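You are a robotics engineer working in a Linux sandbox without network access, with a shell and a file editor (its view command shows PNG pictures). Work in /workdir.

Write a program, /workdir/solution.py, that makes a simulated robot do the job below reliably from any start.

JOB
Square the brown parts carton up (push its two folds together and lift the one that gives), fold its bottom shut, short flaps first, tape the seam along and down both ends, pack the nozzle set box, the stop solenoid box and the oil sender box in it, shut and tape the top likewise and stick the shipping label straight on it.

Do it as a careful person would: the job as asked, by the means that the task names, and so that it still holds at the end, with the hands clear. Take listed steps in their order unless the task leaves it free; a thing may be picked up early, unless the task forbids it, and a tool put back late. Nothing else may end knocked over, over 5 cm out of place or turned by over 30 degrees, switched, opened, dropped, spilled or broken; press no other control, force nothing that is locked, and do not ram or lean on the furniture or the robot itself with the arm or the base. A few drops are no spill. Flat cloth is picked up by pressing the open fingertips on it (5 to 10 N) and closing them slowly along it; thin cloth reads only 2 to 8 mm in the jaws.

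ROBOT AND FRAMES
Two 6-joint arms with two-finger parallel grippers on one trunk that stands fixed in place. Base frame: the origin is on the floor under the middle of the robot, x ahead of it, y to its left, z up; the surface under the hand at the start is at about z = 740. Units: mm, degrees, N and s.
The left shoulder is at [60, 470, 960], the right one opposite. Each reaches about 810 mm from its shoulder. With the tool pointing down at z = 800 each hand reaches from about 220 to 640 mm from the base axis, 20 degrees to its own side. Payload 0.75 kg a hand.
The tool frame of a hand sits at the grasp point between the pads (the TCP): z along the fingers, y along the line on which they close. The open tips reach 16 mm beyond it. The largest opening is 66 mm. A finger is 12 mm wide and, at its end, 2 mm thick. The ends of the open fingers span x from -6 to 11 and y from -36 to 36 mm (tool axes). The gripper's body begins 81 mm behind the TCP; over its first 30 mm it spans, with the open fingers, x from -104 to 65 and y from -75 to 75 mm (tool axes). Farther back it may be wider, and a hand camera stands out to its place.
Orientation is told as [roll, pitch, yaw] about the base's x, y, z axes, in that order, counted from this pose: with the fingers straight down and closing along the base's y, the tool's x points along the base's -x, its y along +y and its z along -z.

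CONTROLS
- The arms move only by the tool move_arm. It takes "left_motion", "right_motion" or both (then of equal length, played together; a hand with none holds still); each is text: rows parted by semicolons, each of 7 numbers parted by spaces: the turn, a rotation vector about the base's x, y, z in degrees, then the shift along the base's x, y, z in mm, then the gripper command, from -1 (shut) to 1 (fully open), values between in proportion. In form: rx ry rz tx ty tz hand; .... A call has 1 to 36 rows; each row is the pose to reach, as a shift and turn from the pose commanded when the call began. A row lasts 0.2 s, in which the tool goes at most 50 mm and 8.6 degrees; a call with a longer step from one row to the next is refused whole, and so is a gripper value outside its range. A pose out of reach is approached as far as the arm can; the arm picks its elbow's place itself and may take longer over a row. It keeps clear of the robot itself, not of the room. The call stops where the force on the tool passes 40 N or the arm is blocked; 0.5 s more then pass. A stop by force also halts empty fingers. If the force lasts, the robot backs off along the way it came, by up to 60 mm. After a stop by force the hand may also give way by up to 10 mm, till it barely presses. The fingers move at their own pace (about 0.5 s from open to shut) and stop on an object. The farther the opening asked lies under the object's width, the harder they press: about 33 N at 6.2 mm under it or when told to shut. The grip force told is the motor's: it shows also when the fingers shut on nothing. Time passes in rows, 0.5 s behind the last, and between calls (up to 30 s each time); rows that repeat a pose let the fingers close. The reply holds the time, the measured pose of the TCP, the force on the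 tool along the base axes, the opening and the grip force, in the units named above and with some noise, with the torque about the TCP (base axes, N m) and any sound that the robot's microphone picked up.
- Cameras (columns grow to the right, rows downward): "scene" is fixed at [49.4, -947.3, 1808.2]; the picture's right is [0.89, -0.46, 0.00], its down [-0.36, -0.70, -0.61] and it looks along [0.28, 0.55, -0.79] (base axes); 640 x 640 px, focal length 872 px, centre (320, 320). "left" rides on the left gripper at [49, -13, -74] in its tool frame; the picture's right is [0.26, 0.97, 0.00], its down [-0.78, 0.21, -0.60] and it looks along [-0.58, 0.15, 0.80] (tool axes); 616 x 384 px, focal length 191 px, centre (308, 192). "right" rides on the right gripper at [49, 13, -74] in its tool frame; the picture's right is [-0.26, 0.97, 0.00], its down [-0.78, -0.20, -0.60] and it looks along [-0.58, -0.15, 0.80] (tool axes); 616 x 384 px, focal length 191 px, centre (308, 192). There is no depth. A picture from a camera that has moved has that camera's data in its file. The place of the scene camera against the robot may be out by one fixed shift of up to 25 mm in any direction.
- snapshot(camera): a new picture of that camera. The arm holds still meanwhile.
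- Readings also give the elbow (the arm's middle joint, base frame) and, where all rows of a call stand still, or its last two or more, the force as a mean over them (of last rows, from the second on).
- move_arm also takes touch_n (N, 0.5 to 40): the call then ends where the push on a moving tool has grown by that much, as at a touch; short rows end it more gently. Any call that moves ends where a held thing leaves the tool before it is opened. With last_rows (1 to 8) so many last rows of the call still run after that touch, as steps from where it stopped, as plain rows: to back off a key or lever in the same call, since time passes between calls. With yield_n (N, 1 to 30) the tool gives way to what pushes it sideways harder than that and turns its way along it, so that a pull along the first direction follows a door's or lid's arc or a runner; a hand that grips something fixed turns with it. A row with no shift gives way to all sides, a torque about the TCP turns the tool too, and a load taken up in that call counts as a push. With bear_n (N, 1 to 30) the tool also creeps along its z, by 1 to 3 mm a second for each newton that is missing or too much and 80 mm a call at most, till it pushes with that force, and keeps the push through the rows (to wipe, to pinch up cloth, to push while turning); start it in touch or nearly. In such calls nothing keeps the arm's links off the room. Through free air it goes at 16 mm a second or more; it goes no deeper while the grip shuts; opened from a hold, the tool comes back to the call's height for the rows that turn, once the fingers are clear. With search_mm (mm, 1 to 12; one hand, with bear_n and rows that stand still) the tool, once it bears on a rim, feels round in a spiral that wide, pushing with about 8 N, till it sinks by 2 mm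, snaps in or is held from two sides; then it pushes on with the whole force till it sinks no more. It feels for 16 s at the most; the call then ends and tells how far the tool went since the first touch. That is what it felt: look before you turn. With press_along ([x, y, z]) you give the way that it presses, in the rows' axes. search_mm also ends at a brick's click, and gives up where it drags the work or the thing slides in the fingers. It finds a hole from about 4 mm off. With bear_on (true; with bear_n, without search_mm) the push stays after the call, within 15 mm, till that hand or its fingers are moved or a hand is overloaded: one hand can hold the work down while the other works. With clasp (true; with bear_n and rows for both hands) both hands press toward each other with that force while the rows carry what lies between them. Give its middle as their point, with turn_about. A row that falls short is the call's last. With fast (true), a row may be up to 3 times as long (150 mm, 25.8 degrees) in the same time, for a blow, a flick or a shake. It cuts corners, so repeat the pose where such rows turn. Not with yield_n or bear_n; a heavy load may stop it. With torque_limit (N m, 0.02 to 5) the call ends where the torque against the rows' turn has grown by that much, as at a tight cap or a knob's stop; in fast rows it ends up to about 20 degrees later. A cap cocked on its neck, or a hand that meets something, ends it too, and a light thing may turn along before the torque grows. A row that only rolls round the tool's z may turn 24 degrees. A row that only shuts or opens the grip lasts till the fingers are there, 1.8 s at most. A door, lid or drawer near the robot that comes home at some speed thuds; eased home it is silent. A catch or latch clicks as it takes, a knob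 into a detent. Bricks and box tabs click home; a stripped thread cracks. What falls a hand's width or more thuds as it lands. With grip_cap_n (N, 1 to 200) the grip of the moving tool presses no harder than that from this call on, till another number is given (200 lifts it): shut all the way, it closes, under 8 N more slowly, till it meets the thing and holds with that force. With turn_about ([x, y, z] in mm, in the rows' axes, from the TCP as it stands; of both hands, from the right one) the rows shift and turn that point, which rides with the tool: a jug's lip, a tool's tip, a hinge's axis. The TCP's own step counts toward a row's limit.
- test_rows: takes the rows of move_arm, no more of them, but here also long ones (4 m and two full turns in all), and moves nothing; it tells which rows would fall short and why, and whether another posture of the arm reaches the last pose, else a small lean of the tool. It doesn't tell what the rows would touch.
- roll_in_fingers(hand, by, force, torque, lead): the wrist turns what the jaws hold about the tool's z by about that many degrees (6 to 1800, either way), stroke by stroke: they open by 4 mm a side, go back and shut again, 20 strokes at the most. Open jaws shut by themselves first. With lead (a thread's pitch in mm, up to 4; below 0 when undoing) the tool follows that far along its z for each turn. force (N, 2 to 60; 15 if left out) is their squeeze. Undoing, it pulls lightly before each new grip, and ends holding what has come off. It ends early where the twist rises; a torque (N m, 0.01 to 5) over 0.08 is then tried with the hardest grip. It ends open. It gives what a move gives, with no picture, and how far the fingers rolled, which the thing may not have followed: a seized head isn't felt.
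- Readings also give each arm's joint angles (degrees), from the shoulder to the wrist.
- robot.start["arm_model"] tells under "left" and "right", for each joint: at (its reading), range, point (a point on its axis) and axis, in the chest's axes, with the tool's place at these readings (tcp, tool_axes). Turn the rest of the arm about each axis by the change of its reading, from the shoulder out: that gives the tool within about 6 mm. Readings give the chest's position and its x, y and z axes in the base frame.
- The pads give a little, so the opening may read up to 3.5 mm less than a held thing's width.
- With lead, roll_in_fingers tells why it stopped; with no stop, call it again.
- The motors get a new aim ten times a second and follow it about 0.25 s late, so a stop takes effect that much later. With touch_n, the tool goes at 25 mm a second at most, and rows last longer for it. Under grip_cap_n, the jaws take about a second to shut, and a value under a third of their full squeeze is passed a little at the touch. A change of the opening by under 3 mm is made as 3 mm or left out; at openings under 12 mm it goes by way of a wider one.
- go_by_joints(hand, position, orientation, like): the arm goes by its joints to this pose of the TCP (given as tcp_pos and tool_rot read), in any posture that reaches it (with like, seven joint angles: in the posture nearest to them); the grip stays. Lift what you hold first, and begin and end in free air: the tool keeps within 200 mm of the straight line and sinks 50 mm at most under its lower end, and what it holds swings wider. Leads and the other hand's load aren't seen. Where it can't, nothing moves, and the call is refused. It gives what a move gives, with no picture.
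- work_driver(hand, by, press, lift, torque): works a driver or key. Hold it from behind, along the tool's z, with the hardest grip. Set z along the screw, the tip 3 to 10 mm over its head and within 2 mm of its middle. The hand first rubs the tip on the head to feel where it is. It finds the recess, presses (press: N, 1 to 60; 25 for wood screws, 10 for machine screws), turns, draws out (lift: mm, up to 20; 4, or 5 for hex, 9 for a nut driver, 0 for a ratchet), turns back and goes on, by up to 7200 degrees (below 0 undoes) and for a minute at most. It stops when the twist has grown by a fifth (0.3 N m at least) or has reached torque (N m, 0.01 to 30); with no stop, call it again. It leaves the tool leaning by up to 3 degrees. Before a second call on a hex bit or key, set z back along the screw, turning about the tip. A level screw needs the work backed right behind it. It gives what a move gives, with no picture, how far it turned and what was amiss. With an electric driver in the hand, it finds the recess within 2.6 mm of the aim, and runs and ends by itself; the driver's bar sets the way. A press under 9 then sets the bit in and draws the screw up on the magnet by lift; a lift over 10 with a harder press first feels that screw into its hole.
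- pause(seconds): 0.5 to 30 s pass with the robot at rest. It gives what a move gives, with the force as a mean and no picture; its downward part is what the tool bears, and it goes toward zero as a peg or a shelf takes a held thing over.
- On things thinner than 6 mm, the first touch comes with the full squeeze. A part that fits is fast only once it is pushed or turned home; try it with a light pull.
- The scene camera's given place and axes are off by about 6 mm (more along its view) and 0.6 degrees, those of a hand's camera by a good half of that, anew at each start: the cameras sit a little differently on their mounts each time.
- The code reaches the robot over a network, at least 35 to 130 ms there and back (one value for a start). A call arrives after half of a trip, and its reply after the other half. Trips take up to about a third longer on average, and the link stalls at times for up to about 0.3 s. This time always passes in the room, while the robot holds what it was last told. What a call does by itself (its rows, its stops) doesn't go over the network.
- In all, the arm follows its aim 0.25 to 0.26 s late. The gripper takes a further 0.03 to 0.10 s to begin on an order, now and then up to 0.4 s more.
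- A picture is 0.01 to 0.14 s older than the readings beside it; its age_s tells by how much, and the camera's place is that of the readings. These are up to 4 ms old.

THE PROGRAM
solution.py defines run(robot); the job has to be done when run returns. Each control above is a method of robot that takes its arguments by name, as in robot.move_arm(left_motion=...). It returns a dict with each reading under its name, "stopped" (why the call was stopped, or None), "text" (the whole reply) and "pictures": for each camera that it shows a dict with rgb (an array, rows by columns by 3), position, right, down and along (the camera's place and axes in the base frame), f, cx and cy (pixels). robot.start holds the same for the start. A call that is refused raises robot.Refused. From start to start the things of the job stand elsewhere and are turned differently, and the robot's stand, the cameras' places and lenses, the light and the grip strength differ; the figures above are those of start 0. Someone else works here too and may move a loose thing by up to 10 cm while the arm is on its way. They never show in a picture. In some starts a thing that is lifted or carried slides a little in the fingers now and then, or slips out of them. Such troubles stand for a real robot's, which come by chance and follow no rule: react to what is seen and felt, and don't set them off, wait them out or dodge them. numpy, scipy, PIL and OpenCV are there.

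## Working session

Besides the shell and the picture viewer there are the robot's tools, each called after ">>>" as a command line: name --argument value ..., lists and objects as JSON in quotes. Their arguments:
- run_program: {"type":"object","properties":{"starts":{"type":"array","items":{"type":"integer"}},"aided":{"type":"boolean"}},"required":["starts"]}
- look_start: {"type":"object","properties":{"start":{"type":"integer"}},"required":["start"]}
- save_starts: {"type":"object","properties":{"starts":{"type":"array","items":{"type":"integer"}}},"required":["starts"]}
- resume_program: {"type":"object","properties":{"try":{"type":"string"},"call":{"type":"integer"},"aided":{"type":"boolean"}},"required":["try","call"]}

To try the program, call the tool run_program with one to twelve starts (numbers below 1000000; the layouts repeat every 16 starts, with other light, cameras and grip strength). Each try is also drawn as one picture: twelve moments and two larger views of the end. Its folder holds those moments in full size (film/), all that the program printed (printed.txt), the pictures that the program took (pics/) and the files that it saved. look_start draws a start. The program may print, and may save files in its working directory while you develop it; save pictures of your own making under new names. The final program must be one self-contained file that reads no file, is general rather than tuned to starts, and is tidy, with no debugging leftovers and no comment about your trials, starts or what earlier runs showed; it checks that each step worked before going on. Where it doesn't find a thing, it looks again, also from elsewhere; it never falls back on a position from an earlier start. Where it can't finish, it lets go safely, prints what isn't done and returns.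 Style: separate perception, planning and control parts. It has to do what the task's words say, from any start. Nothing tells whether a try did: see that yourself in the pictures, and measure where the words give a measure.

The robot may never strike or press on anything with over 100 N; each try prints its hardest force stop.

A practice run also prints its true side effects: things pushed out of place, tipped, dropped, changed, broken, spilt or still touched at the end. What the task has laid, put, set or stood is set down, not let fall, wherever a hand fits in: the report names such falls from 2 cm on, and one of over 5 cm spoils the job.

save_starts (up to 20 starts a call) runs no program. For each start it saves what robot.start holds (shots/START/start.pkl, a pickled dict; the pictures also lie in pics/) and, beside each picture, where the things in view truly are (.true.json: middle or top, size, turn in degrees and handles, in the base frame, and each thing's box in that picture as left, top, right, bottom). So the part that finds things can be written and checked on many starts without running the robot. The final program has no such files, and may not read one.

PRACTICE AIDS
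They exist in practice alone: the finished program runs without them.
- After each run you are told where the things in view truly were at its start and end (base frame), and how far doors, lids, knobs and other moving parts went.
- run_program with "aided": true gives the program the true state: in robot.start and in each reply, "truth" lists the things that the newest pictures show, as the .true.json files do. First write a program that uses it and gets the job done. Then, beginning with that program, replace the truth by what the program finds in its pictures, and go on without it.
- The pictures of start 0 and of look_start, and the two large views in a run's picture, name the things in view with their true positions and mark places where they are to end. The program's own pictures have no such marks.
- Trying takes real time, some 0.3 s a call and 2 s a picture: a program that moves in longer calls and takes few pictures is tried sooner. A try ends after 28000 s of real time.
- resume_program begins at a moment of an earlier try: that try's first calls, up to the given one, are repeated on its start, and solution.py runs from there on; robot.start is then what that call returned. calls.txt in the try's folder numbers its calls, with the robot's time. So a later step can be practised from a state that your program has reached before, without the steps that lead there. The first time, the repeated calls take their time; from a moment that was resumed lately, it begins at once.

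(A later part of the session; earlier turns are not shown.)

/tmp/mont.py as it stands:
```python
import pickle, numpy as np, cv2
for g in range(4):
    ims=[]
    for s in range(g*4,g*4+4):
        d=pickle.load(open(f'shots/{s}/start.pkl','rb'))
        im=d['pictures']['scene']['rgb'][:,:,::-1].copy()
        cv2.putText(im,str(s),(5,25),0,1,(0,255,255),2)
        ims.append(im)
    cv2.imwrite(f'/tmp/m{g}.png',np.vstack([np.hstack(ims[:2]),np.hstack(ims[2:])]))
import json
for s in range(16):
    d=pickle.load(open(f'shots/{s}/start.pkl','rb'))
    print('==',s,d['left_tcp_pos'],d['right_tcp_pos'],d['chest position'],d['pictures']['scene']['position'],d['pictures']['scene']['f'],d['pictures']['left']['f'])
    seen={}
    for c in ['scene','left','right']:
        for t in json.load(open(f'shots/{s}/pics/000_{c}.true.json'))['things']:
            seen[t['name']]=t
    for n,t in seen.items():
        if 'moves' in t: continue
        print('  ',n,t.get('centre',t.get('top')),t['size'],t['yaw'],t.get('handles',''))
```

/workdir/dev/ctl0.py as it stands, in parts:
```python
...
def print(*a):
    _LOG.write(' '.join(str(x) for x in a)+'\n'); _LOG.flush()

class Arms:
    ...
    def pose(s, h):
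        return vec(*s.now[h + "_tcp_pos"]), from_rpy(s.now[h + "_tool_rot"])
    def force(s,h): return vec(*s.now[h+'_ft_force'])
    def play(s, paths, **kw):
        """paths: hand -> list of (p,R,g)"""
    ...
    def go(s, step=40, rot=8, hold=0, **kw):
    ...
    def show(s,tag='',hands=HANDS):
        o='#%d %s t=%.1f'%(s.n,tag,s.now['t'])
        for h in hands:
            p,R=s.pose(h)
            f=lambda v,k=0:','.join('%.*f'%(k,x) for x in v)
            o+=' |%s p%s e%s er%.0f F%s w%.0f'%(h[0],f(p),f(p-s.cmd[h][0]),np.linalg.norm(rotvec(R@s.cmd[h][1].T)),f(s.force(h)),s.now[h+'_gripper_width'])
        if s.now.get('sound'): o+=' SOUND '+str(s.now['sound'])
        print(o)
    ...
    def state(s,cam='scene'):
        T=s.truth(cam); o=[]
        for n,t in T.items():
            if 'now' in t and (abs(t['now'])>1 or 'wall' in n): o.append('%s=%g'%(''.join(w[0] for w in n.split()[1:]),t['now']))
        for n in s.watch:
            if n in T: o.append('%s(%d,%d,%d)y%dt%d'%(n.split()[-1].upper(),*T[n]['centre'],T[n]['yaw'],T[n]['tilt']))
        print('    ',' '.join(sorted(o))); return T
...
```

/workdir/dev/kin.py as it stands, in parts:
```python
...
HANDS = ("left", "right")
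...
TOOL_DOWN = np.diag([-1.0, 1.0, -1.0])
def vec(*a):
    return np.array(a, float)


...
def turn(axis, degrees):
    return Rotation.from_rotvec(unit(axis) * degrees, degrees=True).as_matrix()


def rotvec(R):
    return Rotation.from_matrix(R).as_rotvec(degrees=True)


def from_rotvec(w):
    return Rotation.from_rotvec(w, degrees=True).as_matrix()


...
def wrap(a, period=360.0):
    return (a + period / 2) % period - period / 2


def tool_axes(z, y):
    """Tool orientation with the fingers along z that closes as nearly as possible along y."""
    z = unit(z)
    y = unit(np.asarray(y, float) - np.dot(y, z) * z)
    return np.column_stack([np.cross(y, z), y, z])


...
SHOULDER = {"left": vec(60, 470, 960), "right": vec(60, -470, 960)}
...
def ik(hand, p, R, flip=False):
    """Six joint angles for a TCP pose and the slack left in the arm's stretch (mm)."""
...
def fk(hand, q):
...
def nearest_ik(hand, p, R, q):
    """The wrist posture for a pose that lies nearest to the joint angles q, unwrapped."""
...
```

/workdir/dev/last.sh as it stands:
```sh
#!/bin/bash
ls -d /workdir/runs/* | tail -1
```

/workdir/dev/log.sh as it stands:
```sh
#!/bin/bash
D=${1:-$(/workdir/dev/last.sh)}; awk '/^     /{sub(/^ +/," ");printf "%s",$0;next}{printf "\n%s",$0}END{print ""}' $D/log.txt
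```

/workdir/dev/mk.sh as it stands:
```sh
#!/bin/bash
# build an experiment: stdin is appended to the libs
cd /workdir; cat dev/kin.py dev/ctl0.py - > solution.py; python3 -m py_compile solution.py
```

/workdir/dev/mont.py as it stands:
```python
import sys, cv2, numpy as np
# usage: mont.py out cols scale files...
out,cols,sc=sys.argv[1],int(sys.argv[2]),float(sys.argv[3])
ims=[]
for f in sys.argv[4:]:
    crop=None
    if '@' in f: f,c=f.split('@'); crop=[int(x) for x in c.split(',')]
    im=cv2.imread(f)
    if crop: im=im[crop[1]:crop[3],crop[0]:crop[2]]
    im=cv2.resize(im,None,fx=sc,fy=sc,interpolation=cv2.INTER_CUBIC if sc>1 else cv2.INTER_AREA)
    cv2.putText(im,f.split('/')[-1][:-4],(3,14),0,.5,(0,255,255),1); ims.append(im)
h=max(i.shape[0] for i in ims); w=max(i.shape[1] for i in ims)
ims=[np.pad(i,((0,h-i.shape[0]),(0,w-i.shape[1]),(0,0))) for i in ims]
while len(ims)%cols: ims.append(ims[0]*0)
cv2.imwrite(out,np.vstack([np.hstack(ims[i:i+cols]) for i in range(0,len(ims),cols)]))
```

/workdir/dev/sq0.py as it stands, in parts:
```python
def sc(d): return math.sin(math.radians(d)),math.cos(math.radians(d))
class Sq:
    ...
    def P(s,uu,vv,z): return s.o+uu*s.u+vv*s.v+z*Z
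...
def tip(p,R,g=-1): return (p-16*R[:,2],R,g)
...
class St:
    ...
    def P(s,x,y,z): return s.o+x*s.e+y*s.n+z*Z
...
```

```bash
cd /workdir; dev/log.sh; D=$(dev/last.sh); tail -1 $D/calls.txt; python3 dev/mont.py /tmp/m.png 3 0.7 $(ls $D/pics/*scene.png | tail -7 | sed -n '1p;3p;7p' | sed 's/$/@24,0,640,500/')
```

```text
#3 pinch t=85.1 |l p373,20,952 e1,1,-8 er2 F0,0,-1 w2 |r p253,-125,1080 e1,1,8 er3 F2,3,1 w0 CARTON(374,8,862)y179t84 bw=94.4 fbf=-2.5 lbf=1.3 lw=85.6 rw=85.6
#5 bent t=87.1 |l p369,44,931 e-1,1,-15 er3 F5,-5,-0 w2 |r p252,-125,1080 e0,1,8 er3 F2,4,0 w0 CARTON(364,0,848)y176t61 bw=94.4 fbf=-1.7 lbf=1.3 lw=85.6 rw=85.6
#8  t=91.7 |l p370,46,930 e-1,3,-15 er3 F4,-5,0 w2 |r p310,-69,936 e-1,-3,23 er2 F1,1,4 w0 CARTON(365,3,847)y176t63 bw=55.7 fbf=-2.8 ftf=2 lbf=1.3 lw=124.3 rbf=3.2 rw=124.3
#10  t=93.8 |l p369,45,930 e-1,2,-15 er3 F3,-5,0 w2 |r p315,-65,923 e5,2,40 er4 F3,3,20 w0 CARTON(365,6,846)y176t67 bbf=5.7 bw=52.3 fbf=-6 ftf=13 lbf=-1.3 lw=127.7 rbf=9.2 rtf=-5.6 rw=127.7 CARTON(365,1,849)y177t61 bw=88.1 fbf=-2.3 ftf=1.2 lbf=-1.3 lw=91.9 rbf=1.4 rtf=-1.3 rw=91.9
  IKWARN right [ 43.  60.  11.   0. 109. 129.] -39
  STOP None ['right hand out of reach, approached as far as the arm can: row 3 (row 3: the arm is stretched; short by 40.0 mm and 0.0 degrees)']
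#15  t=101.9 |l p368,41,934 e-3,-2,-11 er2 F4,-10,0 w2 |r p441,-51,933 e-4,6,20 er2 F4,10,20 w0 CARTON(363,4,849)y177t70 bbf=16.8 bw=88.1 fbf=-11.6 lbf=-3 lw=91.9 rbf=1.4 rw=91.9
#17  t=104.0 |l p364,36,937 e-6,-7,-9 er2 F5,-18,-1 w2 |r p440,-44,916 e-5,13,33 er5 F6,15,28 w0 CARTON(360,0,851)y177t73 bbf=36.8 bw=87.9 fbf=-15.9 lbf=-4.7 ltf=-1.9 lw=92.1 rbf=1.4 rtf=1.6 rw=92.1
  IKWARN right [ 47.  52.  11.   0. 117. 133.] -28
  STOP None ['right hand out of reach, approached as far as the arm can: row 7 (row 7: the arm is stretched; short by 21.0 mm and 0.0 degrees)'] CARTON(365,2,852)y176t66 bbf=1.9 bw=88.1 fbf=-7.1 ftf=1.4 lbf=-1.5 ltf=-1.4 lw=91.9 rbf=1.4 rw=91.9
73 106.0 s snapshot
```

View /tmp/m.png

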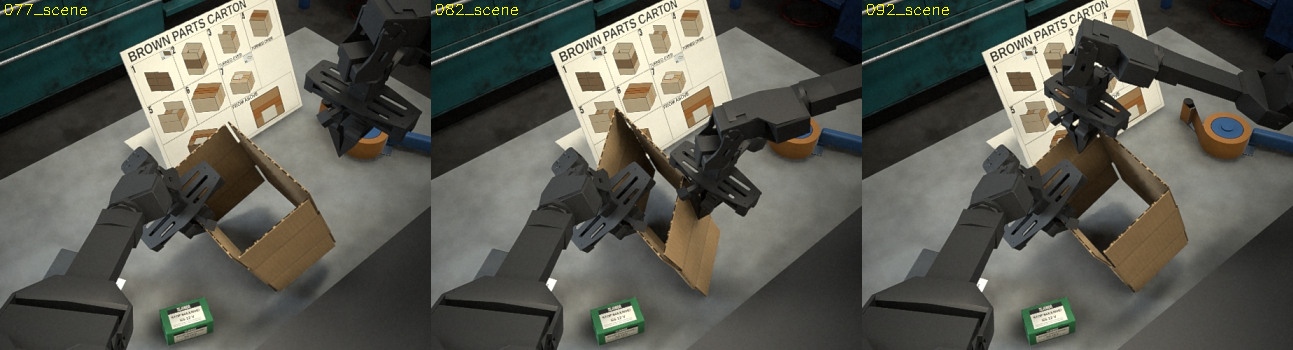

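```bash
cd /workdir; cat runs/024_start2/calls.txt | sed -n '37,53p' | tr '\n' ';'; cat >> dev/ctl0.py <<'E'
def jq(a,h): q=a.now[h+'_joint angles']; return vec(*q[:2],*q[3:])
def jgo(a,hold=0,**t):
    paths={}; Q={}; n=1
    for h,(p,R,g) in t.items():
        q0=nearest_ik(h,*a.cmd[h],jq(a,h))[0]; q1,sl=ik(h,vec(*p),R); Q[h]=(q0,q1,g)
        if sl<5: print('slack',h,round(sl))
        pts=[fk(h,q0+(q1-q0)*k/30)[:2] for k in range(31)]
        n=max(n,math.ceil(max(max(np.linalg.norm(b[0]-c[0])/44,np.linalg.norm(rotvec(b[1]@c[1].T))/7.6) for b,c in zip(pts,pts[1:]))*30))
    for h,(q0,q1,g) in Q.items(): paths[h]=[(*fk(h,q0+(q1-q0)*k/n)[:2],g) for k in range(1,n+1)]
    return a.play(paths)
E
cat >> dev/sq0.py <<'E'
def pusher(q,d,half,s_,h,t,g):
    si,k=sc(t); z=-d*si-Z*k; x=-d*k+Z*si
    R=np.column_stack([x,np.cross(z,x),z])
    return tip(q.o+d*(half-s_)+Z*h,R,g)
def both(a,q,d,half,pts,t,g,**kw):
    return a.go(right=[pusher(q,d,half,s_,h,t,g) for s_,h in pts],left=[pusher(q,-d,half,s_,h,t,g) for s_,h in pts],**kw)
E
(cat dev/sq0.py; cat <<'E'
def run(robot):
    a=Arms(robot); a.grip['right']=-1; q=Sq((390,-56),-87); R0=tool_axes(q.v,-Z); Rp=lambda d:turn(-q.u,d)@R0
    w=St((350,-30),-35,912); R2=turn(Z,-35)@TOOL_DOWN
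    a.go(right=[(q.P(15,-54,200),R0),(q.P(15,-40,270),Rp(35)),(q.P(15,0,270),Rp(90)),(w.P(-15,-72,60),R2)],step=25,rot=6)
    a.go(right=(w.P(-15,-72,-12),R2),step=5,hold=2); a.show()
    a.go(right=(None,None,0),hold=3); a.go(right=(w.P(-15,-72,140),R2)); T=a.state()
    f,b=T['carton']['centre'],T['carton back wall']['centre']; w=St((vec(*f)+b)/2,wrap(T['carton']['yaw'],180),910); print(w.o,w.e)
    jgo(a,right=pusher(w,w.e,102,-25,105,12,.5),left=pusher(w,-w.e,102,-25,105,12,.5)); a.show()
    both(a,w,w.e,102,[(-22,40)],12,.5); a.show()
    for pts in ([(0,42)],[(12,42)],[(28,32)],[(36,10)],[(33,-12)],[(30,-34)]):
        both(a,w,w.e,102,pts,12,.5,step=6); a.show(); a.state()
    both(a,w,w.e,102,[(28,20),(0,120)],12,.5,step=20); a.state()
E
) | dev/mk.sh
```

```text
37 52.2 s move_arm;38 57.1 s move_arm;39 57.2 s snapshot;40 59.2 s move_arm;41 59.9 s move_arm;42 60.0 s snapshot;43 61.8 s move_arm;44 61.9 s snapshot;45 64.7 s move_arm;46 64.8 s snapshot;47 71.5 s move_arm;48 71.6 s snapshot;49 75.4 s move_arm;50 75.5 s snapshot;51 77.0 s move_arm;52 78.4 s move_arm;53 78.4 s snapshot;
```

>>> resume_program --try "024_start2" --call 43 --aided true

```text
start 2: the program ran to its end; ended at 98 s after 22 calls; force stops 0; side effects: none; picture: runs/026_start2/film.png
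truly, at the start (base frame, mm): brown parts carton middle [390.0, -63.0, 742.0], turned -94.0 degrees; nozzle set box middle [224.0, 260.0, 756.0], turned 66.0 degrees; brown parts carton inside top [346.0, -60.0, 813.0], turned -94.0 degrees; stop solenoid box middle [317.0, 104.0, 762.0], turned -113.0 degrees; oil sender box middle [335.0, 281.0, 760.0], turned -20.0 degrees; shipping label middle [449.0, 228.0, 815.0], turned -58.0 degrees; label feeder middle [477.0, 245.0, 777.0], turned -58.0 degrees; brown parts carton left bottom flap middle [310.0, -28.0, 748.0], turned to 0.0 degrees (shut 90.0, open 0.0); brown parts carton front bottom flap middle [304.0, -57.0, 742.0], turned to 0.0 degrees (shut 90.0, open 0.0); brown parts carton back bottom flap middle [294.0, -197.0, 751.0], turned to 0.0 degrees (shut 90.0, open 0.0); brown parts carton left wall middle [393.0, -33.0, 748.0], turned to 2.0 degrees (shut 90.0, open 0.0); brown parts carton back wall middle [381.0, -203.0, 751.0], turned to 178.0 degrees (shut 90.0, open 0.0); brown parts carton left top flap middle [475.0, -39.0, 748.0], turned to 0.0 degrees (shut 90.0, open 0.0); brown parts carton front top flap middle [477.0, -70.0, 742.0], turned to 0.0 degrees (shut 90.0, open 0.0); brown parts carton back top flap middle [467.0, -209.0, 751.0], turned to 0.0 degrees (shut 90.0, open 0.0)
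truly, at the end (base frame, mm): brown parts carton middle [429.0, 4.0, 861.0], turned 151.0 degrees; nozzle set box middle [224.0, 260.0, 756.0], turned 66.0 degrees; brown parts carton inside top [394.0, -58.0, 906.0], turned 151.0 degrees; stop solenoid box middle [318.0, 132.0, 762.0], turned -109.0 degrees; shipping label middle [449.0, 228.0, 815.0], turned -58.0 degrees; brown parts carton right bottom flap middle [301.0, -6.0, 944.0], turned to 1.5 degrees (shut 90.0, open 0.0); brown parts carton left bottom flap middle [469.0, -99.0, 942.0], turned to 17.0 degrees (shut 90.0, open 0.0); brown parts carton front bottom flap middle [430.0, 5.0, 948.0], turned to -0.7 degrees (shut 90.0, open 0.0); brown parts carton back bottom flap middle [348.0, -115.0, 948.0], turned to -1.3 degrees (shut 90.0, open 0.0); brown parts carton right wall middle [300.0, -5.0, 861.0], turned to 84.6 degrees (shut 90.0, open 0.0); brown parts carton left wall middle [477.0, -105.0, 861.0], turned to 84.6 degrees (shut 90.0, open 0.0); brown parts carton back wall middle [348.0, -114.0, 861.0], turned to 95.4 degrees (shut 90.0, open 0.0); brown parts carton right top flap middle [300.0, -5.0, 779.0], turned to 0.0 degrees (shut 90.0, open 0.0); brown parts carton left top flap middle [477.0, -105.0, 779.0], turned to -0.0 degrees (shut 90.0, open 0.0); brown parts carton front top flap middle [429.0, 4.0, 775.0], turned to 0.3 degrees (shut 90.0, open 0.0); brown parts carton back top flap middle [348.0, -115.0, 775.0], turned to -0.5 degrees (shut 90.0, open 0.0)
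truly, parts that move: brown parts carton left bottom flap turns from 90 (shut) to 0 (open) degrees: 0 at the start, 0 to 17 on the way, 17 at the end; brown parts carton front bottom flap turns from 90 (shut) to 0 (open) degrees: 0 at the start, -1.4 to 0.1 on the way, -0.7 at the end; brown parts carton back bottom flap turns from 90 (shut) to 0 (open) degrees: 0 at the start, -1.3 to 0 on the way, -1.3 at the end; brown parts carton left wall turns from 90 (shut) to 0 (open) degrees: 2 at the start, 2 to 90.6 on the way, 84.6 at the end; brown parts carton back wall turns from 90 (shut) to 0 (open) degrees: 178 at the start, 89.4 to 178 on the way, 95.4 at the end; brown parts carton left top flap turns from 90 (shut) to 0 (open) degrees: 0 at the start, 0 to 0 on the way, -0 at the end; brown parts carton front top flap turns from 90 (shut) to 0 (open) degrees: 0 at the start, 0 to 1.1 on the way, 0.3 at the end; brown parts carton back top flap turns from 90 (shut) to 0 (open) degrees: 0 at the start, -6.7 to 0 on the way, -0.5 at the end
```

```bash
cd /workdir; dev/log.sh; D=$(dev/last.sh); tail -1 $D/calls.txt; python3 dev/mont.py /tmp/m.png 3 0.7 $(ls $D/pics/*scene.png | tail -7 | sed -n '3p;6p;7p' | sed 's/$/@24,0,640,500/')
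```

```text
#3  t=75.2 |l p330,249,1002 e0,0,1 er0 F2,-0,-1 w66 |r p300,-75,918 e4,6,18 er1 F0,2,21 w3 CARTON(392,36,861)y148t90 bw=95.3 lbf=1.3 lw=84.7 rw=84.7
[349.  -21.5 910. ] [ 0.8 -0.5  0. ]
slack right -17
  STOP None ['right hand out of reach, approached as far as the arm can: row 31 (row 31: the arm is stretched; short by 5.0 mm and 0.0 degrees)']
#7  t=85.0 |l p269,106,1006 e0,0,0 er0 F-2,4,-0 w50 |r p415,-79,1035 e0,0,0 er0 F-2,-2,1 w50
#8  t=87.3 |l p242,44,970 e1,-2,4 er1 F0,-0,2 w50 |r p458,-94,994 e1,-5,28 er3 F-1,-4,18 w50
#9  t=88.7 |l p258,35,968 e-2,0,0 er1 F-2,5,-2 w50 |r p439,-79,971 e0,-1,3 er1 F3,2,2 w50 CARTON(424,8,861)y152t90 btf=-1.1 bw=95.1 fbf=-1.3 lbf=17 lw=84.9 rw=84.9
#11  t=90.1 |l p268,27,968 e-1,-1,0 er1 F-3,7,-2 w50 |r p429,-72,961 e1,-1,-7 er1 F3,2,1 w50 CARTON(424,8,861)y152t90 bw=95.1 fbf=-1.3 lbf=17 lw=84.9 rw=84.9
#13  t=91.5 |l p281,20,957 e-2,0,-1 er1 F-2,5,-1 w50 |r p416,-65,940 e2,-3,-17 er2 F9,9,2 w50 CARTON(424,8,861)y152t90 bw=95.1 fbf=-1.3 lbf=17 lw=84.9 rw=84.9
#15  t=93.0 |l p288,13,940 e-2,-3,4 er1 F-1,-1,2 w50 |r p408,-61,918 e1,-3,-17 er2 F8,8,1 w50 CARTON(429,6,861)y151t90 bw=95.4 fbf=-1.3 lbf=17 lw=84.6 rw=84.6
#17  t=94.4 |l p288,14,918 e-0,-3,5 er1 F1,-1,2 w50 |r p410,-60,913 e-1,-0,-0 er1 F7,6,8 w50 CARTON(429,6,861)y151t90 bw=95.4 lbf=17 lw=84.6 rbf=2.4 rw=84.6
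#19  t=95.8 |l p286,17,896 e0,-1,4 er1 F0,-2,2 w50 |r p413,-57,910 e0,5,18 er3 F6,6,17 w50 CARTON(430,6,861)y151t90 bw=95.4 fbf=-1.4 lbf=17 lw=84.6 rbf=1.5 rw=84.6
  IKWARN right [ 42.  52.  11.  13. 120.  80.] -17
  STOP None ['right hand out of reach, approached as far as the arm can: row 8 (row 8: the arm is stretched; short by 11.0 mm and 0.0 degrees)'] CARTON(429,4,861)y151t90 bbf=-1.3 bw=95.4 lbf=17 lw=84.6 rbf=1.5 rw=84.6
65 98.1 s snapshot
```

View /tmp/m.png

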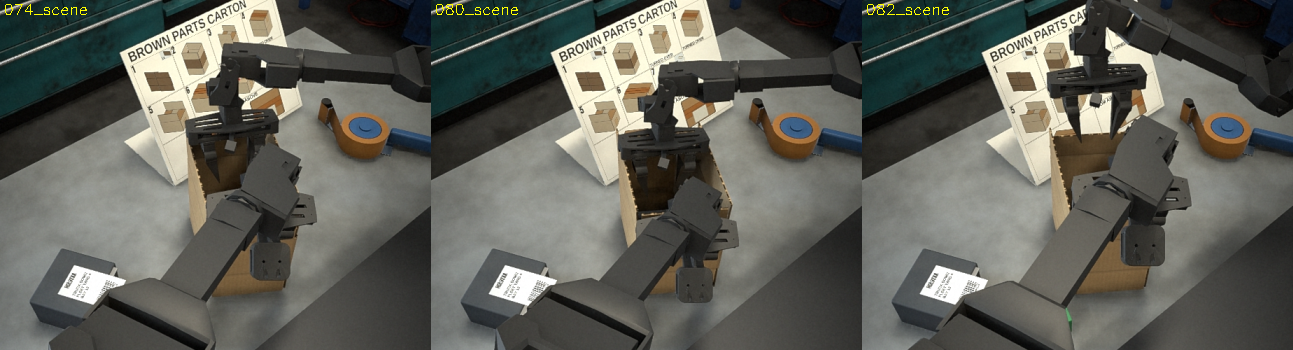

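```bash
cd /workdir; cat > /tmp/o.py <<'E'
import sys; sys.path.insert(0,'/workdir/dev')
from kin import *
exec(open('/workdir/dev/sq0.py').read())
def sl(h,p): 
    q,s=ik(h,p[0],p[1]); return s
for name,H in (('bottom',912),('top',846)):
  print(name)
  for wx in (320,350,380):
    for phi in (0,20,40,50,60,75,90):
        bs=[]
        for wy in range(-120,61,10):
            w=St((wx,wy),phi-90,H)
            S=min(sl('right',pusher(w,w.e,102,-18,42,12,0)),sl('left',pusher(w,-w.e,102,-18,42,12,0)))
            L=min(sl('left',pusher(w,w.n,72,-18,45,25,0)),sl('right',pusher(w,-w.n,72,-18,45,25,0)))
            bs.append((round(min(S,L)),wy,round(S),round(L)))
        print(wx,phi,'both',max(bs),'short',max((b[2],b[1]) for b in bs),'long',max((b[3],b[1]) for b in bs))
E
python3 /tmp/o.py
```

```text
bottom
320 0 both (-26, 60, 113, -26) short (156, 0) long (-26, 60)
320 20 both (20, 60, 74, 20) short (140, -50) long (20, 60)
320 40 both (51, 20, 51, 51) short (110, -80) long (75, 60)
320 50 both (50, -30, 56, 50) short (90, -90) long (104, 60)
320 60 both (52, -70, 54, 52) short (65, -90) long (133, 60)
320 75 both (31, -100, 31, 70) short (31, -100) long (163, 40)
320 90 both (0, -90, 0, 108) short (0, -90) long (172, 0)
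350 0 both (-48, 60, 97, -48) short (138, 0) long (-48, 60)
350 20 both (-2, 60, 56, -2) short (124, -50) long (-2, 60)
350 40 both (30, 20, 30, 30) short (92, -90) long (52, 60)
350 50 both (29, -30, 34, 29) short (72, -100) long (81, 60)
350 60 both (31, -70, 31, 33) short (48, -110) long (110, 60)
350 75 both (16, -110, 16, 45) short (16, -110) long (142, 50)
350 90 both (-15, -100, -15, 84) short (-15, -100) long (154, 0)
380 0 both (-70, 60, 79, -70) short (118, 0) long (-70, 60)
380 20 both (-25, 60, 36, -25) short (104, -60) long (-25, 60)
380 40 both (7, 20, 9, 7) short (72, -100) long (28, 60)
380 50 both (8, -30, 12, 8) short (53, -110) long (57, 60)
380 60 both (8, -70, 8, 12) short (30, -120) long (87, 60)
380 75 both (0, -120, 0, 19) short (0, -120) long (125, 50)
380 90 both (-32, -110, -32, 60) short (-32, -110) long (134, 0)
top
320 0 both (-10, 60, 137, -10) short (182, 0) long (-10, 60)
320 20 both (38, 60, 96, 38) short (165, -50) long (38, 60)
320 40 both (71, 20, 72, 71) short (134, -80) long (95, 60)
320 50 both (70, -20, 70, 76) short (112, -90) long (125, 60)
320 60 both (71, -70, 74, 71) short (86, -90) long (155, 60)
320 75 both (51, -100, 51, 90) short (51, -100) long (187, 40)
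320 90 both (19, -90, 19, 129) short (19, -90) long (197, 0)
350 0 both (-31, 60, 119, -31) short (163, 0) long (-31, 60)
350 20 both (15, 60, 77, 15) short (148, -50) long (15, 60)
350 40 both (48, 20, 51, 48) short (115, -90) long (71, 60)
350 50 both (48, -20, 48, 54) short (94, -100) long (101, 60)
350 60 both (51, -70, 51, 51) short (69, -110) long (132, 60)
350 75 both (36, -110, 36, 64) short (36, -110) long (165, 50)
350 90 both (3, -100, 3, 105) short (3, -100) long (177, 0)
380 0 both (-54, 60, 101, -54) short (142, 0) long (-54, 60)
380 20 both (-9, 60, 57, -9) short (127, -60) long (-9, 60)
380 40 both (25, 20, 29, 25) short (94, -100) long (47, 60)
380 50 both (25, -20, 25, 32) short (74, -110) long (77, 60)
380 60 both (28, -70, 28, 30) short (51, -120) long (107, 60)
380 75 both (19, -120, 19, 38) short (19, -120) long (147, 50)
380 90 both (-14, -110, -14, 79) short (-14, -110) long (157, 0)
```

```bash
cd /workdir; (cat dev/sq0.py; cat <<'E'
import pickle
def run(robot):
    a=Arms(robot); rng=np.random.default_rng(int(robot.start['left_tcp_pos'][0])); D=[]
    S={'left':1,'right':-1}
    def rec():
        D.append({h:(nearest_ik(h,*a.cmd[h],jq(a,h))[0],jq(a,h),a.cmd[h],a.pose(h),a.force(h),a.now[h+'_moment']) for h in HANDS})
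    rec()
    for i in range(9):
        c={h:(vec(rng.uniform(220,440),S[h]*rng.uniform(170,330),rng.uniform(930,1030)),turn(X,-S[h]*rng.uniform(0,70))@turn(Z,rng.uniform(-50,50))@TOOL_DOWN) for h in HANDS}
        a.go(**{h:(*c[h],1) for h in HANDS}); rec()
        for k in range(7):
            s=rng.choice([3,6,12,25])
            a.go(**{h:(a.cmd[h][0]+rng.normal(size=3)*s*.6,from_rotvec(rng.normal(size=3)*s*.15)@a.cmd[h][1]) for h in HANDS},step=rng.choice([8,40])); rec()
            if k==3: a.go(left=(None,None),right=(None,None),hold=5); rec()
    pickle.dump(D,open('fric.pkl','wb'))
E
) | dev/mk.sh
```

```text
(no output)
```

>>> run_program --starts '[2,21,38]'

```text
start 2: the program ran to its end; ended at 96 s after 81 calls; force stops 0; side effects: none; picture: runs/027_start2/film.png
truly, at the start (base frame, mm): brown parts carton middle [390.0, -63.0, 742.0], turned -94.0 degrees; nozzle set box middle [224.0, 260.0, 756.0], turned 66.0 degrees; brown parts carton inside top [346.0, -60.0, 813.0], turned -94.0 degrees; stop solenoid box middle [317.0, 104.0, 762.0], turned -113.0 degrees; oil sender box middle [335.0, 281.0, 760.0], turned -20.0 degrees; shipping label middle [449.0, 228.0, 815.0], turned -58.0 degrees; label feeder middle [477.0, 245.0, 777.0], turned -58.0 degrees; brown parts carton left bottom flap middle [310.0, -28.0, 748.0], turned to 0.0 degrees (shut 90.0, open 0.0); brown parts carton front bottom flap middle [304.0, -57.0, 742.0], turned to 0.0 degrees (shut 90.0, open 0.0); brown parts carton back bottom flap middle [294.0, -197.0, 751.0], turned to 0.0 degrees (shut 90.0, open 0.0); brown parts carton left wall middle [393.0, -33.0, 748.0], turned to 2.0 degrees (shut 90.0, open 0.0); brown parts carton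 back wall middle [381.0, -203.0, 751.0], turned to 178.0 degrees (shut 90.0, open 0.0); brown parts carton left top flap middle [475.0, -39.0, 748.0], turned to 0.0 degrees (shut 90.0, open 0.0); brown parts carton front top flap middle [477.0, -70.0, 742.0], turned to 0.0 degrees (shut 90.0, open 0.0); brown parts carton back top flap middle [467.0, -209.0, 751.0], turned to 0.0 degrees (shut 90.0, open 0.0)
truly, at the end (base frame, mm): brown parts carton middle [390.0, -63.0, 742.0], turned -94.0 degrees; nozzle set box middle [224.0, 260.0, 756.0], turned 66.0 degrees; brown parts carton inside top [346.0, -60.0, 813.0], turned -94.0 degrees; stop solenoid box middle [317.0, 104.0, 762.0], turned -113.0 degrees; oil sender box middle [335.0, 281.0, 760.0], turned -20.0 degrees; shipping label middle [449.0, 228.0, 815.0], turned -58.0 degrees; brown parts carton right top flap middle [461.0, -239.0, 744.0], turned to -0.0 degrees (shut 90.0, open 0.0); brown parts carton right wall middle [378.0, -233.0, 744.0], turned to 2.0 degrees (shut 90.0, open 0.0); brown parts carton back wall middle [381.0, -203.0, 751.0], turned to 178.0 degrees (shut 90.0, open 0.0); brown parts carton back top flap middle [467.0, -209.0, 751.0], turned to 0.0 degrees (shut 90.0, open 0.0); label feeder middle [477.0, 245.0, 777.0], turned -58.0 degrees; brown parts carton left bottom flap middle [310.0, -28.0, 748.0], turned to 0.0 degrees (shut 90.0, open 0.0); brown parts carton back bottom flap middle [294.0, -197.0, 751.0], turned to 0.0 degrees (shut 90.0, open 0.0); blue tape gun middle [398.0, -516.0, 769.0], turned 29.0 degrees; brown parts carton left wall middle [393.0, -33.0, 748.0], turned to 2.0 degrees (shut 90.0, open 0.0); brown parts carton front bottom flap middle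 [304.0, -57.0, 742.0], turned to 0.0 degrees (shut 90.0, open 0.0)
truly, parts that move: brown parts carton left bottom flap turns from 90 (shut) to 0 (open) degrees: 0 at the start, 0 to 0 on the way, 0 at the end; brown parts carton front bottom flap turns from 90 (shut) to 0 (open) degrees: 0 at the start, 0 to 0 on the way, 0 at the end; brown parts carton back bottom flap turns from 90 (shut) to 0 (open) degrees: 0 at the start, 0 to 0 on the way, 0 at the end; brown parts carton left wall turns from 90 (shut) to 0 (open) degrees: 2 at the start, 2 to 2 on the way, 2 at the end; brown parts carton back wall turns from 90 (shut) to 0 (open) degrees: 178 at the start, 178 to 178 on the way, 178 at the end; brown parts carton left top flap turns from 90 (shut) to 0 (open) degrees: 0 at the start, 0 to 0 on the way, 0 at the end; brown parts carton front top flap turns from 90 (shut) to 0 (open) degrees: 0 at the start, 0 to 0 on the way, 0 at the end; brown parts carton back top flap turns from 90 (shut) to 0 (open) degrees: 0 at the start, 0 to 0 on the way, 0 at the end

start 21: the program ran to its end; ended at 93 s after 81 calls; force stops 0; side effects: none; picture: runs/027_start21/film.png
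truly, at the start (base frame, mm): brown parts carton middle [382.0, -45.0, 742.0], turned -88.0 degrees; nozzle set box middle [345.0, 104.0, 756.0], turned -179.0 degrees; brown parts carton inside top [338.0, -46.0, 813.0], turned -88.0 degrees; stop solenoid box middle [615.0, 76.0, 762.0], turned -102.0 degrees; shipping label middle [485.0, 245.0, 815.0], turned -80.0 degrees; label feeder middle [517.0, 250.0, 777.0], turned -80.0 degrees; brown parts carton back bottom flap middle [301.0, -188.0, 751.0], turned to 0.0 degrees (shut 90.0, open 0.0); brown parts carton back wall middle [388.0, -185.0, 751.0], turned to 178.0 degrees (shut 90.0, open 0.0); brown parts carton front bottom flap middle [296.0, -48.0, 742.0], turned to 0.0 degrees (shut 90.0, open 0.0); brown parts carton left bottom flap middle [299.0, -18.0, 748.0], turned to 0.0 degrees (shut 90.0, open 0.0); brown parts carton left wall middle [381.0, -15.0, 748.0], turned to 2.0 degrees (shut 90.0, open 0.0); brown parts carton back top flap middle [474.0, -181.0, 751.0], turned to 0.0 degrees (shut 90.0, open 0.0); brown parts carton front top flap middle [469.0, -42.0, 742.0], turned to 0.0 degrees (shut 90.0, open 0.0); brown parts carton left top flap middle [464.0, -12.0, 748.0], turned to 0.0 degrees (shut 90.0, open 0.0); blue tape gun middle [450.0, -396.0, 769.0], turned -1.0 degrees
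truly, at the end (base frame, mm): brown parts carton middle [382.0, -45.0, 742.0], turned -88.0 degrees; nozzle set box middle [345.0, 104.0, 756.0], turned -179.0 degrees; brown parts carton inside top [338.0, -46.0, 813.0], turned -88.0 degrees; stop solenoid box middle [615.0, 76.0, 762.0], turned -102.0 degrees; shipping label middle [485.0, 245.0, 815.0], turned -80.0 degrees; label feeder middle [517.0, 250.0, 777.0], turned -80.0 degrees; brown parts carton back top flap middle [474.0, -181.0, 751.0], turned to 0.0 degrees (shut 90.0, open 0.0); brown parts carton back wall middle [388.0, -185.0, 751.0], turned to 178.0 degrees (shut 90.0, open 0.0); brown parts carton front top flap middle [469.0, -42.0, 742.0], turned to 0.0 degrees (shut 90.0, open 0.0); brown parts carton back bottom flap middle [301.0, -188.0, 751.0], turned to 0.0 degrees (shut 90.0, open 0.0); brown parts carton left top flap middle [464.0, -12.0, 748.0], turned to 0.0 degrees (shut 90.0, open 0.0); brown parts carton left wall middle [381.0, -15.0, 748.0], turned to 2.0 degrees (shut 90.0, open 0.0); blue tape gun middle [450.0, -396.0, 769.0], turned -1.0 degrees; brown parts carton front bottom flap middle [296.0, -48.0, 742.0], turned to 0.0 degrees (shut 90.0, open 0.0); brown parts carton left bottom flap middle [299.0, -18.0, 748.0], turned to 0.0 degrees (shut 90.0, open 0.0); leaflet middle [773.0, -207.0, 873.0], turned -86.0 degrees
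truly, parts that move: brown parts carton back bottom flap turns from 90 (shut) to 0 (open) degrees: 0 at the start, 0 to 0 on the way, 0 at the end; brown parts carton back wall turns from 90 (shut) to 0 (open) degrees: 178 at the start, 178 to 178 on the way, 178 at the end; brown parts carton front bottom flap turns from 90 (shut) to 0 (open) degrees: 0 at the start, 0 to 0 on the way, 0 at the end; brown parts carton left bottom flap turns from 90 (shut) to 0 (open) degrees: 0 at the start, 0 to 0 on the way, 0 at the end; brown parts carton left wall turns from 90 (shut) to 0 (open) degrees: 2 at the start, 2 to 2 on the way, 2 at the end; brown parts carton back top flap turns from 90 (shut) to 0 (open) degrees: 0 at the start, 0 to 0 on the way, 0 at the end; brown parts carton front top flap turns from 90 (shut) to 0 (open) degrees: 0 at the start, 0 to 0 on the way, 0 at the end; brown parts carton left top flap turns from 90 (shut) to 0 (open) degrees: 0 at the start, 0 to 0 on the way, 0 at the end

start 38: the program ran to its end; ended at 102 s after 81 calls; force stops 0; side effects: none; picture: runs/027_start38/film.png
truly, at the start (base frame, mm): brown parts carton middle [398.0, -123.0, 742.0], turned -105.0 degrees; nozzle set box middle [276.0, 141.0, 756.0], turned 88.0 degrees; brown parts carton inside top [355.0, -111.0, 813.0], turned -105.0 degrees; stop solenoid box middle [433.0, 67.0, 762.0], turned 175.0 degrees; oil sender box middle [361.0, 153.0, 760.0], turned -84.0 degrees; shipping label middle [472.0, 214.0, 815.0], turned -125.0 degrees; brown parts carton left bottom flap middle [326.0, -72.0, 748.0], turned to 0.0 degrees (shut 90.0, open 0.0); brown parts carton front bottom flap middle [314.0, -101.0, 742.0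], turned to 0.0 degrees (shut 90.0, open 0.0); brown parts carton left wall middle [405.0, -94.0, 748.0], turned to 2.0 degrees (shut 90.0, open 0.0); brown parts carton back bottom flap middle [278.0, -236.0, 751.0], turned to 0.0 degrees (shut 90.0, open 0.0); brown parts carton left top flap middle [485.0, -115.0, 748.0], turned to 0.0 degrees (shut 90.0, open 0.0); brown parts carton back wall middle [361.0, -258.0, 751.0], turned to 178.0 degrees (shut 90.0, open 0.0); label feeder middle [500.0, 195.0, 777.0], turned -125.0 degrees; brown parts carton front top flap middle [481.0, -145.0, 742.0], turned to 0.0 degrees (shut 90.0, open 0.0); brown parts carton right bottom flap middle [274.0, -266.0, 744.0], turned to -0.0 degrees (shut 90.0, open 0.0); brown parts carton right wall middle [354.0, -287.0, 744.0], turned to 2.0 degrees (shut 90.0, open 0.0)
truly, at the end (base frame, mm): brown parts carton middle [398.0, -123.0, 742.0], turned -105.0 degrees; nozzle set box middle [276.0, 141.0, 756.0], turned 88.0 degrees; brown parts carton inside top [355.0, -111.0, 813.0], turned -105.0 degrees; stop solenoid box middle [433.0, 67.0, 762.0], turned 175.0 degrees; oil sender box middle [361.0, 153.0, 760.0], turned -84.0 degrees; shipping label middle [472.0, 214.0, 815.0], turned -125.0 degrees; brown parts carton back bottom flap middle [278.0, -236.0, 751.0], turned to 0.0 degrees (shut 90.0, open 0.0); brown parts carton right bottom flap middle [274.0, -266.0, 744.0], turned to -0.0 degrees (shut 90.0, open 0.0); brown parts carton back wall middle [361.0, -258.0, 751.0], turned to 178.0 degrees (shut 90.0, open 0.0); brown parts carton right wall middle [354.0, -287.0, 744.0], turned to 2.0 degrees (shut 90.0, open 0.0); brown parts carton front bottom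 flap middle [314.0, -101.0, 742.0], turned to 0.0 degrees (shut 90.0, open 0.0); brown parts carton left bottom flap middle [326.0, -72.0, 748.0], turned to 0.0 degrees (shut 90.0, open 0.0); brown parts carton back top flap middle [445.0, -280.0, 751.0], turned to 0.0 degrees (shut 90.0, open 0.0); brown parts carton right top flap middle [433.0, -308.0, 744.0], turned to -0.0 degrees (shut 90.0, open 0.0); brown parts carton left wall middle [405.0, -94.0, 748.0], turned to 2.0 degrees (shut 90.0, open 0.0); brown parts carton front top flap middle [481.0, -145.0, 742.0], turned to 0.0 degrees (shut 90.0, open 0.0)
truly, parts that move: brown parts carton left bottom flap turns from 90 (shut) to 0 (open) degrees: 0 at the start, 0 to 0 on the way, 0 at the end; brown parts carton front bottom flap turns from 90 (shut) to 0 (open) degrees: 0 at the start, 0 to 0 on the way, 0 at the end; brown parts carton left wall turns from 90 (shut) to 0 (open) degrees: 2 at the start, 2 to 2 on the way, 2 at the end; brown parts carton back bottom flap turns from 90 (shut) to 0 (open) degrees: 0 at the start, 0 to 0 on the way, 0 at the end; brown parts carton left top flap turns from 90 (shut) to 0 (open) degrees: 0 at the start, 0 to 0 on the way, 0 at the end; brown parts carton back wall turns from 90 (shut) to 0 (open) degrees: 178 at the start, 178 to 178 on the way, 178 at the end; brown parts carton front top flap turns from 90 (shut) to 0 (open) degrees: 0 at the start, 0 to 0 on the way, 0 at the end; brown parts carton right bottom flap turns from 90 (shut) to 0 (open) degrees: -0 at the start, -0 to -0 on the way, -0 at the end
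```

```bash
cd /workdir; cat > /tmp/f.py <<'E'
import pickle,numpy as np,matplotlib
E
python3 -c "import matplotlib" 2>&1; cat > /tmp/f.py <<'E'
import pickle,numpy as np,cv2
np.set_printoptions(precision=2,suppress=True,linewidth=150)
rows=[]
for s in (2,21,38):
    D=pickle.load(open(f'/workdir/runs/027_start{s}/fric.pkl','rb'))
    for h in ('left','right'):
        qc=np.array([d[h][0] for d in D]); qm=np.array([d[h][1] for d in D]); e=qm-qc; dq=np.diff(qc,axis=0,prepend=qc[:1])
        tiles=[]
        for j in range(6):
            im=np.full((140,200,3),255,np.uint8); cv2.line(im,(0,70),(200,70),(200,200,200)); cv2.line(im,(100,0),(100,140),(200,200,200))
            for y in (-2,-1,1,2): cv2.line(im,(0,70-y*25),(200,70-y*25),(235,235,235))
            for x,y in zip(dq[:,j],e[:,j]): cv2.circle(im,(int(100+np.clip(x,-9.5,9.5)*10),int(70-y*25)),2,(0,0,255),-1)
            im[-1]=0;im[:,-1]=0; tiles.append(im)
        rows.append(np.hstack(tiles))
        print(s,h,'up',np.array([np.mean(e[dq[:,j]>3,j]) for j in range(6)]),'dn',np.array([np.mean(e[dq[:,j]<-3,j]) for j in range(6)]))
cv2.imwrite('/tmp/m.png',np.vstack(rows))
E
python3 /tmp/f.py
```

```text
Traceback (most recent call last):
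  File "<string>", line 1, in <module>
    import matplotlib
ModuleNotFoundError: No module named 'matplotlib'
2 left up [-0.2  -1.16 -0.61 -1.02 -0.35  0.78] dn [0.21 0.13 0.81 0.26 0.55 0.87]
2 right up [-0.85 -1.29 -0.16 -0.03  0.1  -0.29] dn [-0.14  0.58  0.82  0.99  0.77  0.7 ]
21 left up [-0.05 -1.48 -0.37 -0.29 -0.65  0.93] dn [ 0.18  0.26  0.63  0.09 -0.32  1.68]
21 right up [-0.28 -1.17 -0.67 -0.47 -0.1   0.14] dn [0.07 0.44 0.82 0.21 0.66 0.94]
38 left up [-0.16 -1.53 -0.51 -0.29  0.4   0.3 ] dn [-0.2   0.14  0.74  0.45  0.    1.  ]
38 right up [-0.67 -1.18 -0.52  0.22  0.21 -0.04] dn [-0.17  0.15  0.6   0.97  0.86  0.91]
```

View /tmp/m.png

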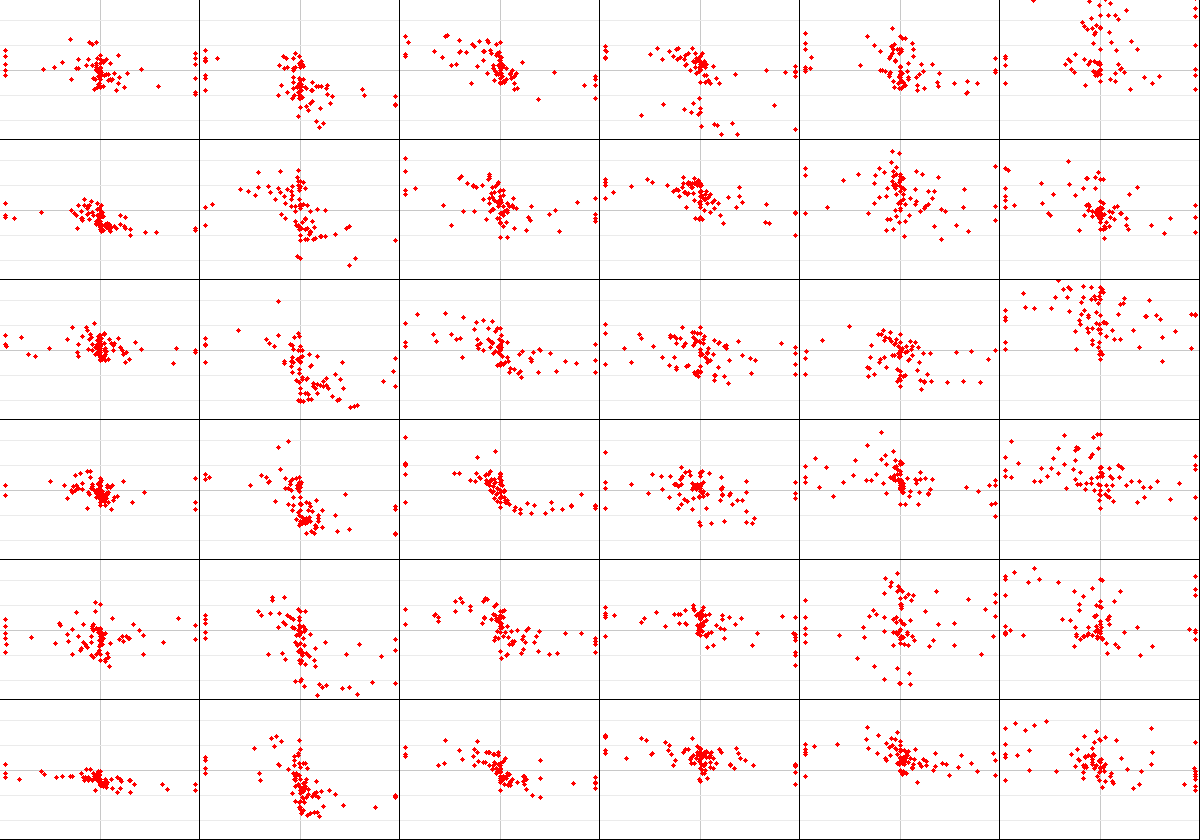

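```bash
cd /workdir; cat > /tmp/f.py <<'E'
import sys; sys.path.insert(0,'/workdir/dev')
from kin import *
import pickle
from scipy.optimize import least_squares
np.set_printoptions(precision=2,suppress=True,linewidth=150)
for s in (2,21,38):
    D=pickle.load(open(f'/workdir/runs/027_start{s}/fric.pkl','rb'))
    for h in ('left','right'):
        d=[x[h] for x in D]
        qr=np.array([x[1] for x in d]); qm=np.array([nearest_ik(h,*x[3],x[1])[0] for x in d])
        lever=np.array([[np.hypot(*(fk(h,q)[3]-SHOULDER[h])[:2]),np.hypot(*(fk(h,q)[2]-SHOULDER[h])[:2])] for q in qm])/400
        def sim(x):
            qc=np.array([nearest_ik(h,c[2][0]+x[:3],c[2][1]@from_rotvec(x[3:6]) if 0 else c[2][1]@from_rotvec(x[3:6]),q)[0] for c,q in zip(d,qm)])
            out=[]
            for i in range(1,len(d)):
                b=x[6:12].copy(); b[1]+=x[15]*(lever[i,0]-1); g=np.zeros(6); g[1]=x[12]*lever[i,0]; g[2]=x[13]; g[4]=x[14]
                out.append(np.clip(qm[i-1],qc[i]+g-b,qc[i]+g+b))
            return np.array(out),qc
        r=least_squares(lambda x:np.r_[(sim(x)[0]-qm[1:]).ravel(),x[:3]*.02],np.r_[np.zeros(6),np.full(6,.5),0,0,0,0],loss='soft_l1',f_scale=.2)
        o,qc=sim(r.x)
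        ep=np.array([fk(h,a)[0]-x[3][0] for a,x in zip(o,d[1:])]); e0=np.array([x[2][0]-x[3][0] for x in d])
        print(s,h,'off',r.x[:6],'b',r.x[6:12],'g',r.x[12:]); print('   res',(o-qm[1:]).std(0),'cart',ep.std(0),'raw',np.sqrt((e0**2).mean(0)),'ik-read',np.abs(qm-qr).max(0))
E
python3 /tmp/f.py
```

```text
2 left off [ 1.03 -0.12  8.55  0.31 -1.09  0.18] b [0.23 0.92 0.49 0.26 0.26 0.24] g [ 0.85  0.61 -0.15  0.41]
   res [0.16 0.18 0.22 0.2  0.25 0.26] cart [0.99 0.83 1.19] raw [2.54 1.51 3.75] ik-read [0.15 0.19 0.2  0.15 0.15 0.21]
2 right off [-1.06 -1.33  9.23 -1.02 -0.64 -0.16] b [0.24 0.9  0.5  0.23 0.33 0.23] g [ 1.34  0.31 -0.05  0.36]
   res [0.13 0.16 0.21 0.19 0.24 0.24] cart [0.79 0.69 0.96] raw [2.53 2.24 4.02] ik-read [0.09 0.2  0.21 0.15 0.18 0.2 ]
21 left off [ 1.19 -0.56  9.56  0.25 -1.13  0.25] b [0.19 1.19 0.54 0.24 0.29 0.22] g [ 1.26  0.53 -0.26  1.11]
   res [0.17 0.16 0.2  0.14 0.2  0.26] cart [0.94 0.87 1.01] raw [2.09 1.15 4.7 ] ik-read [0.08 0.22 0.24 0.11 0.16 0.18]
21 right off [-0.38 -0.18  8.74 -0.79 -0.7  -0.01] b [0.24 1.11 0.57 0.24 0.33 0.33] g [ 1.1   0.32 -0.09  0.73]
   res [0.18 0.24 0.34 0.19 0.32 0.28] cart [1.07 0.92 1.32] raw [2.54 1.7  5.14] ik-read [0.12 0.17 0.21 0.14 0.18 0.28]
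38 left off [-0.37  0.86  7.67  0.77 -0.75  0.08] b [0.22 1.01 0.59 0.26 0.23 0.31] g [ 1.21  0.35 -0.07  0.7 ]
   res [0.13 0.13 0.14 0.22 0.22 0.21] cart [0.63 0.54 0.68] raw [2.46 1.79 4.43] ik-read [0.11 0.2  0.2  0.15 0.15 0.17]
38 right off [-0.73 -0.81  8.89 -0.94 -0.67  0.09] b [0.2  1.16 0.61 0.26 0.35 0.29] g [ 1.1   0.37 -0.16  0.79]
   res [0.12 0.1  0.22 0.19 0.22 0.22] cart [0.92 0.61 1.08] raw [2.14 1.75 5.37] ik-read [0.08 0.2  0.24 0.13 0.16 0.19]
```

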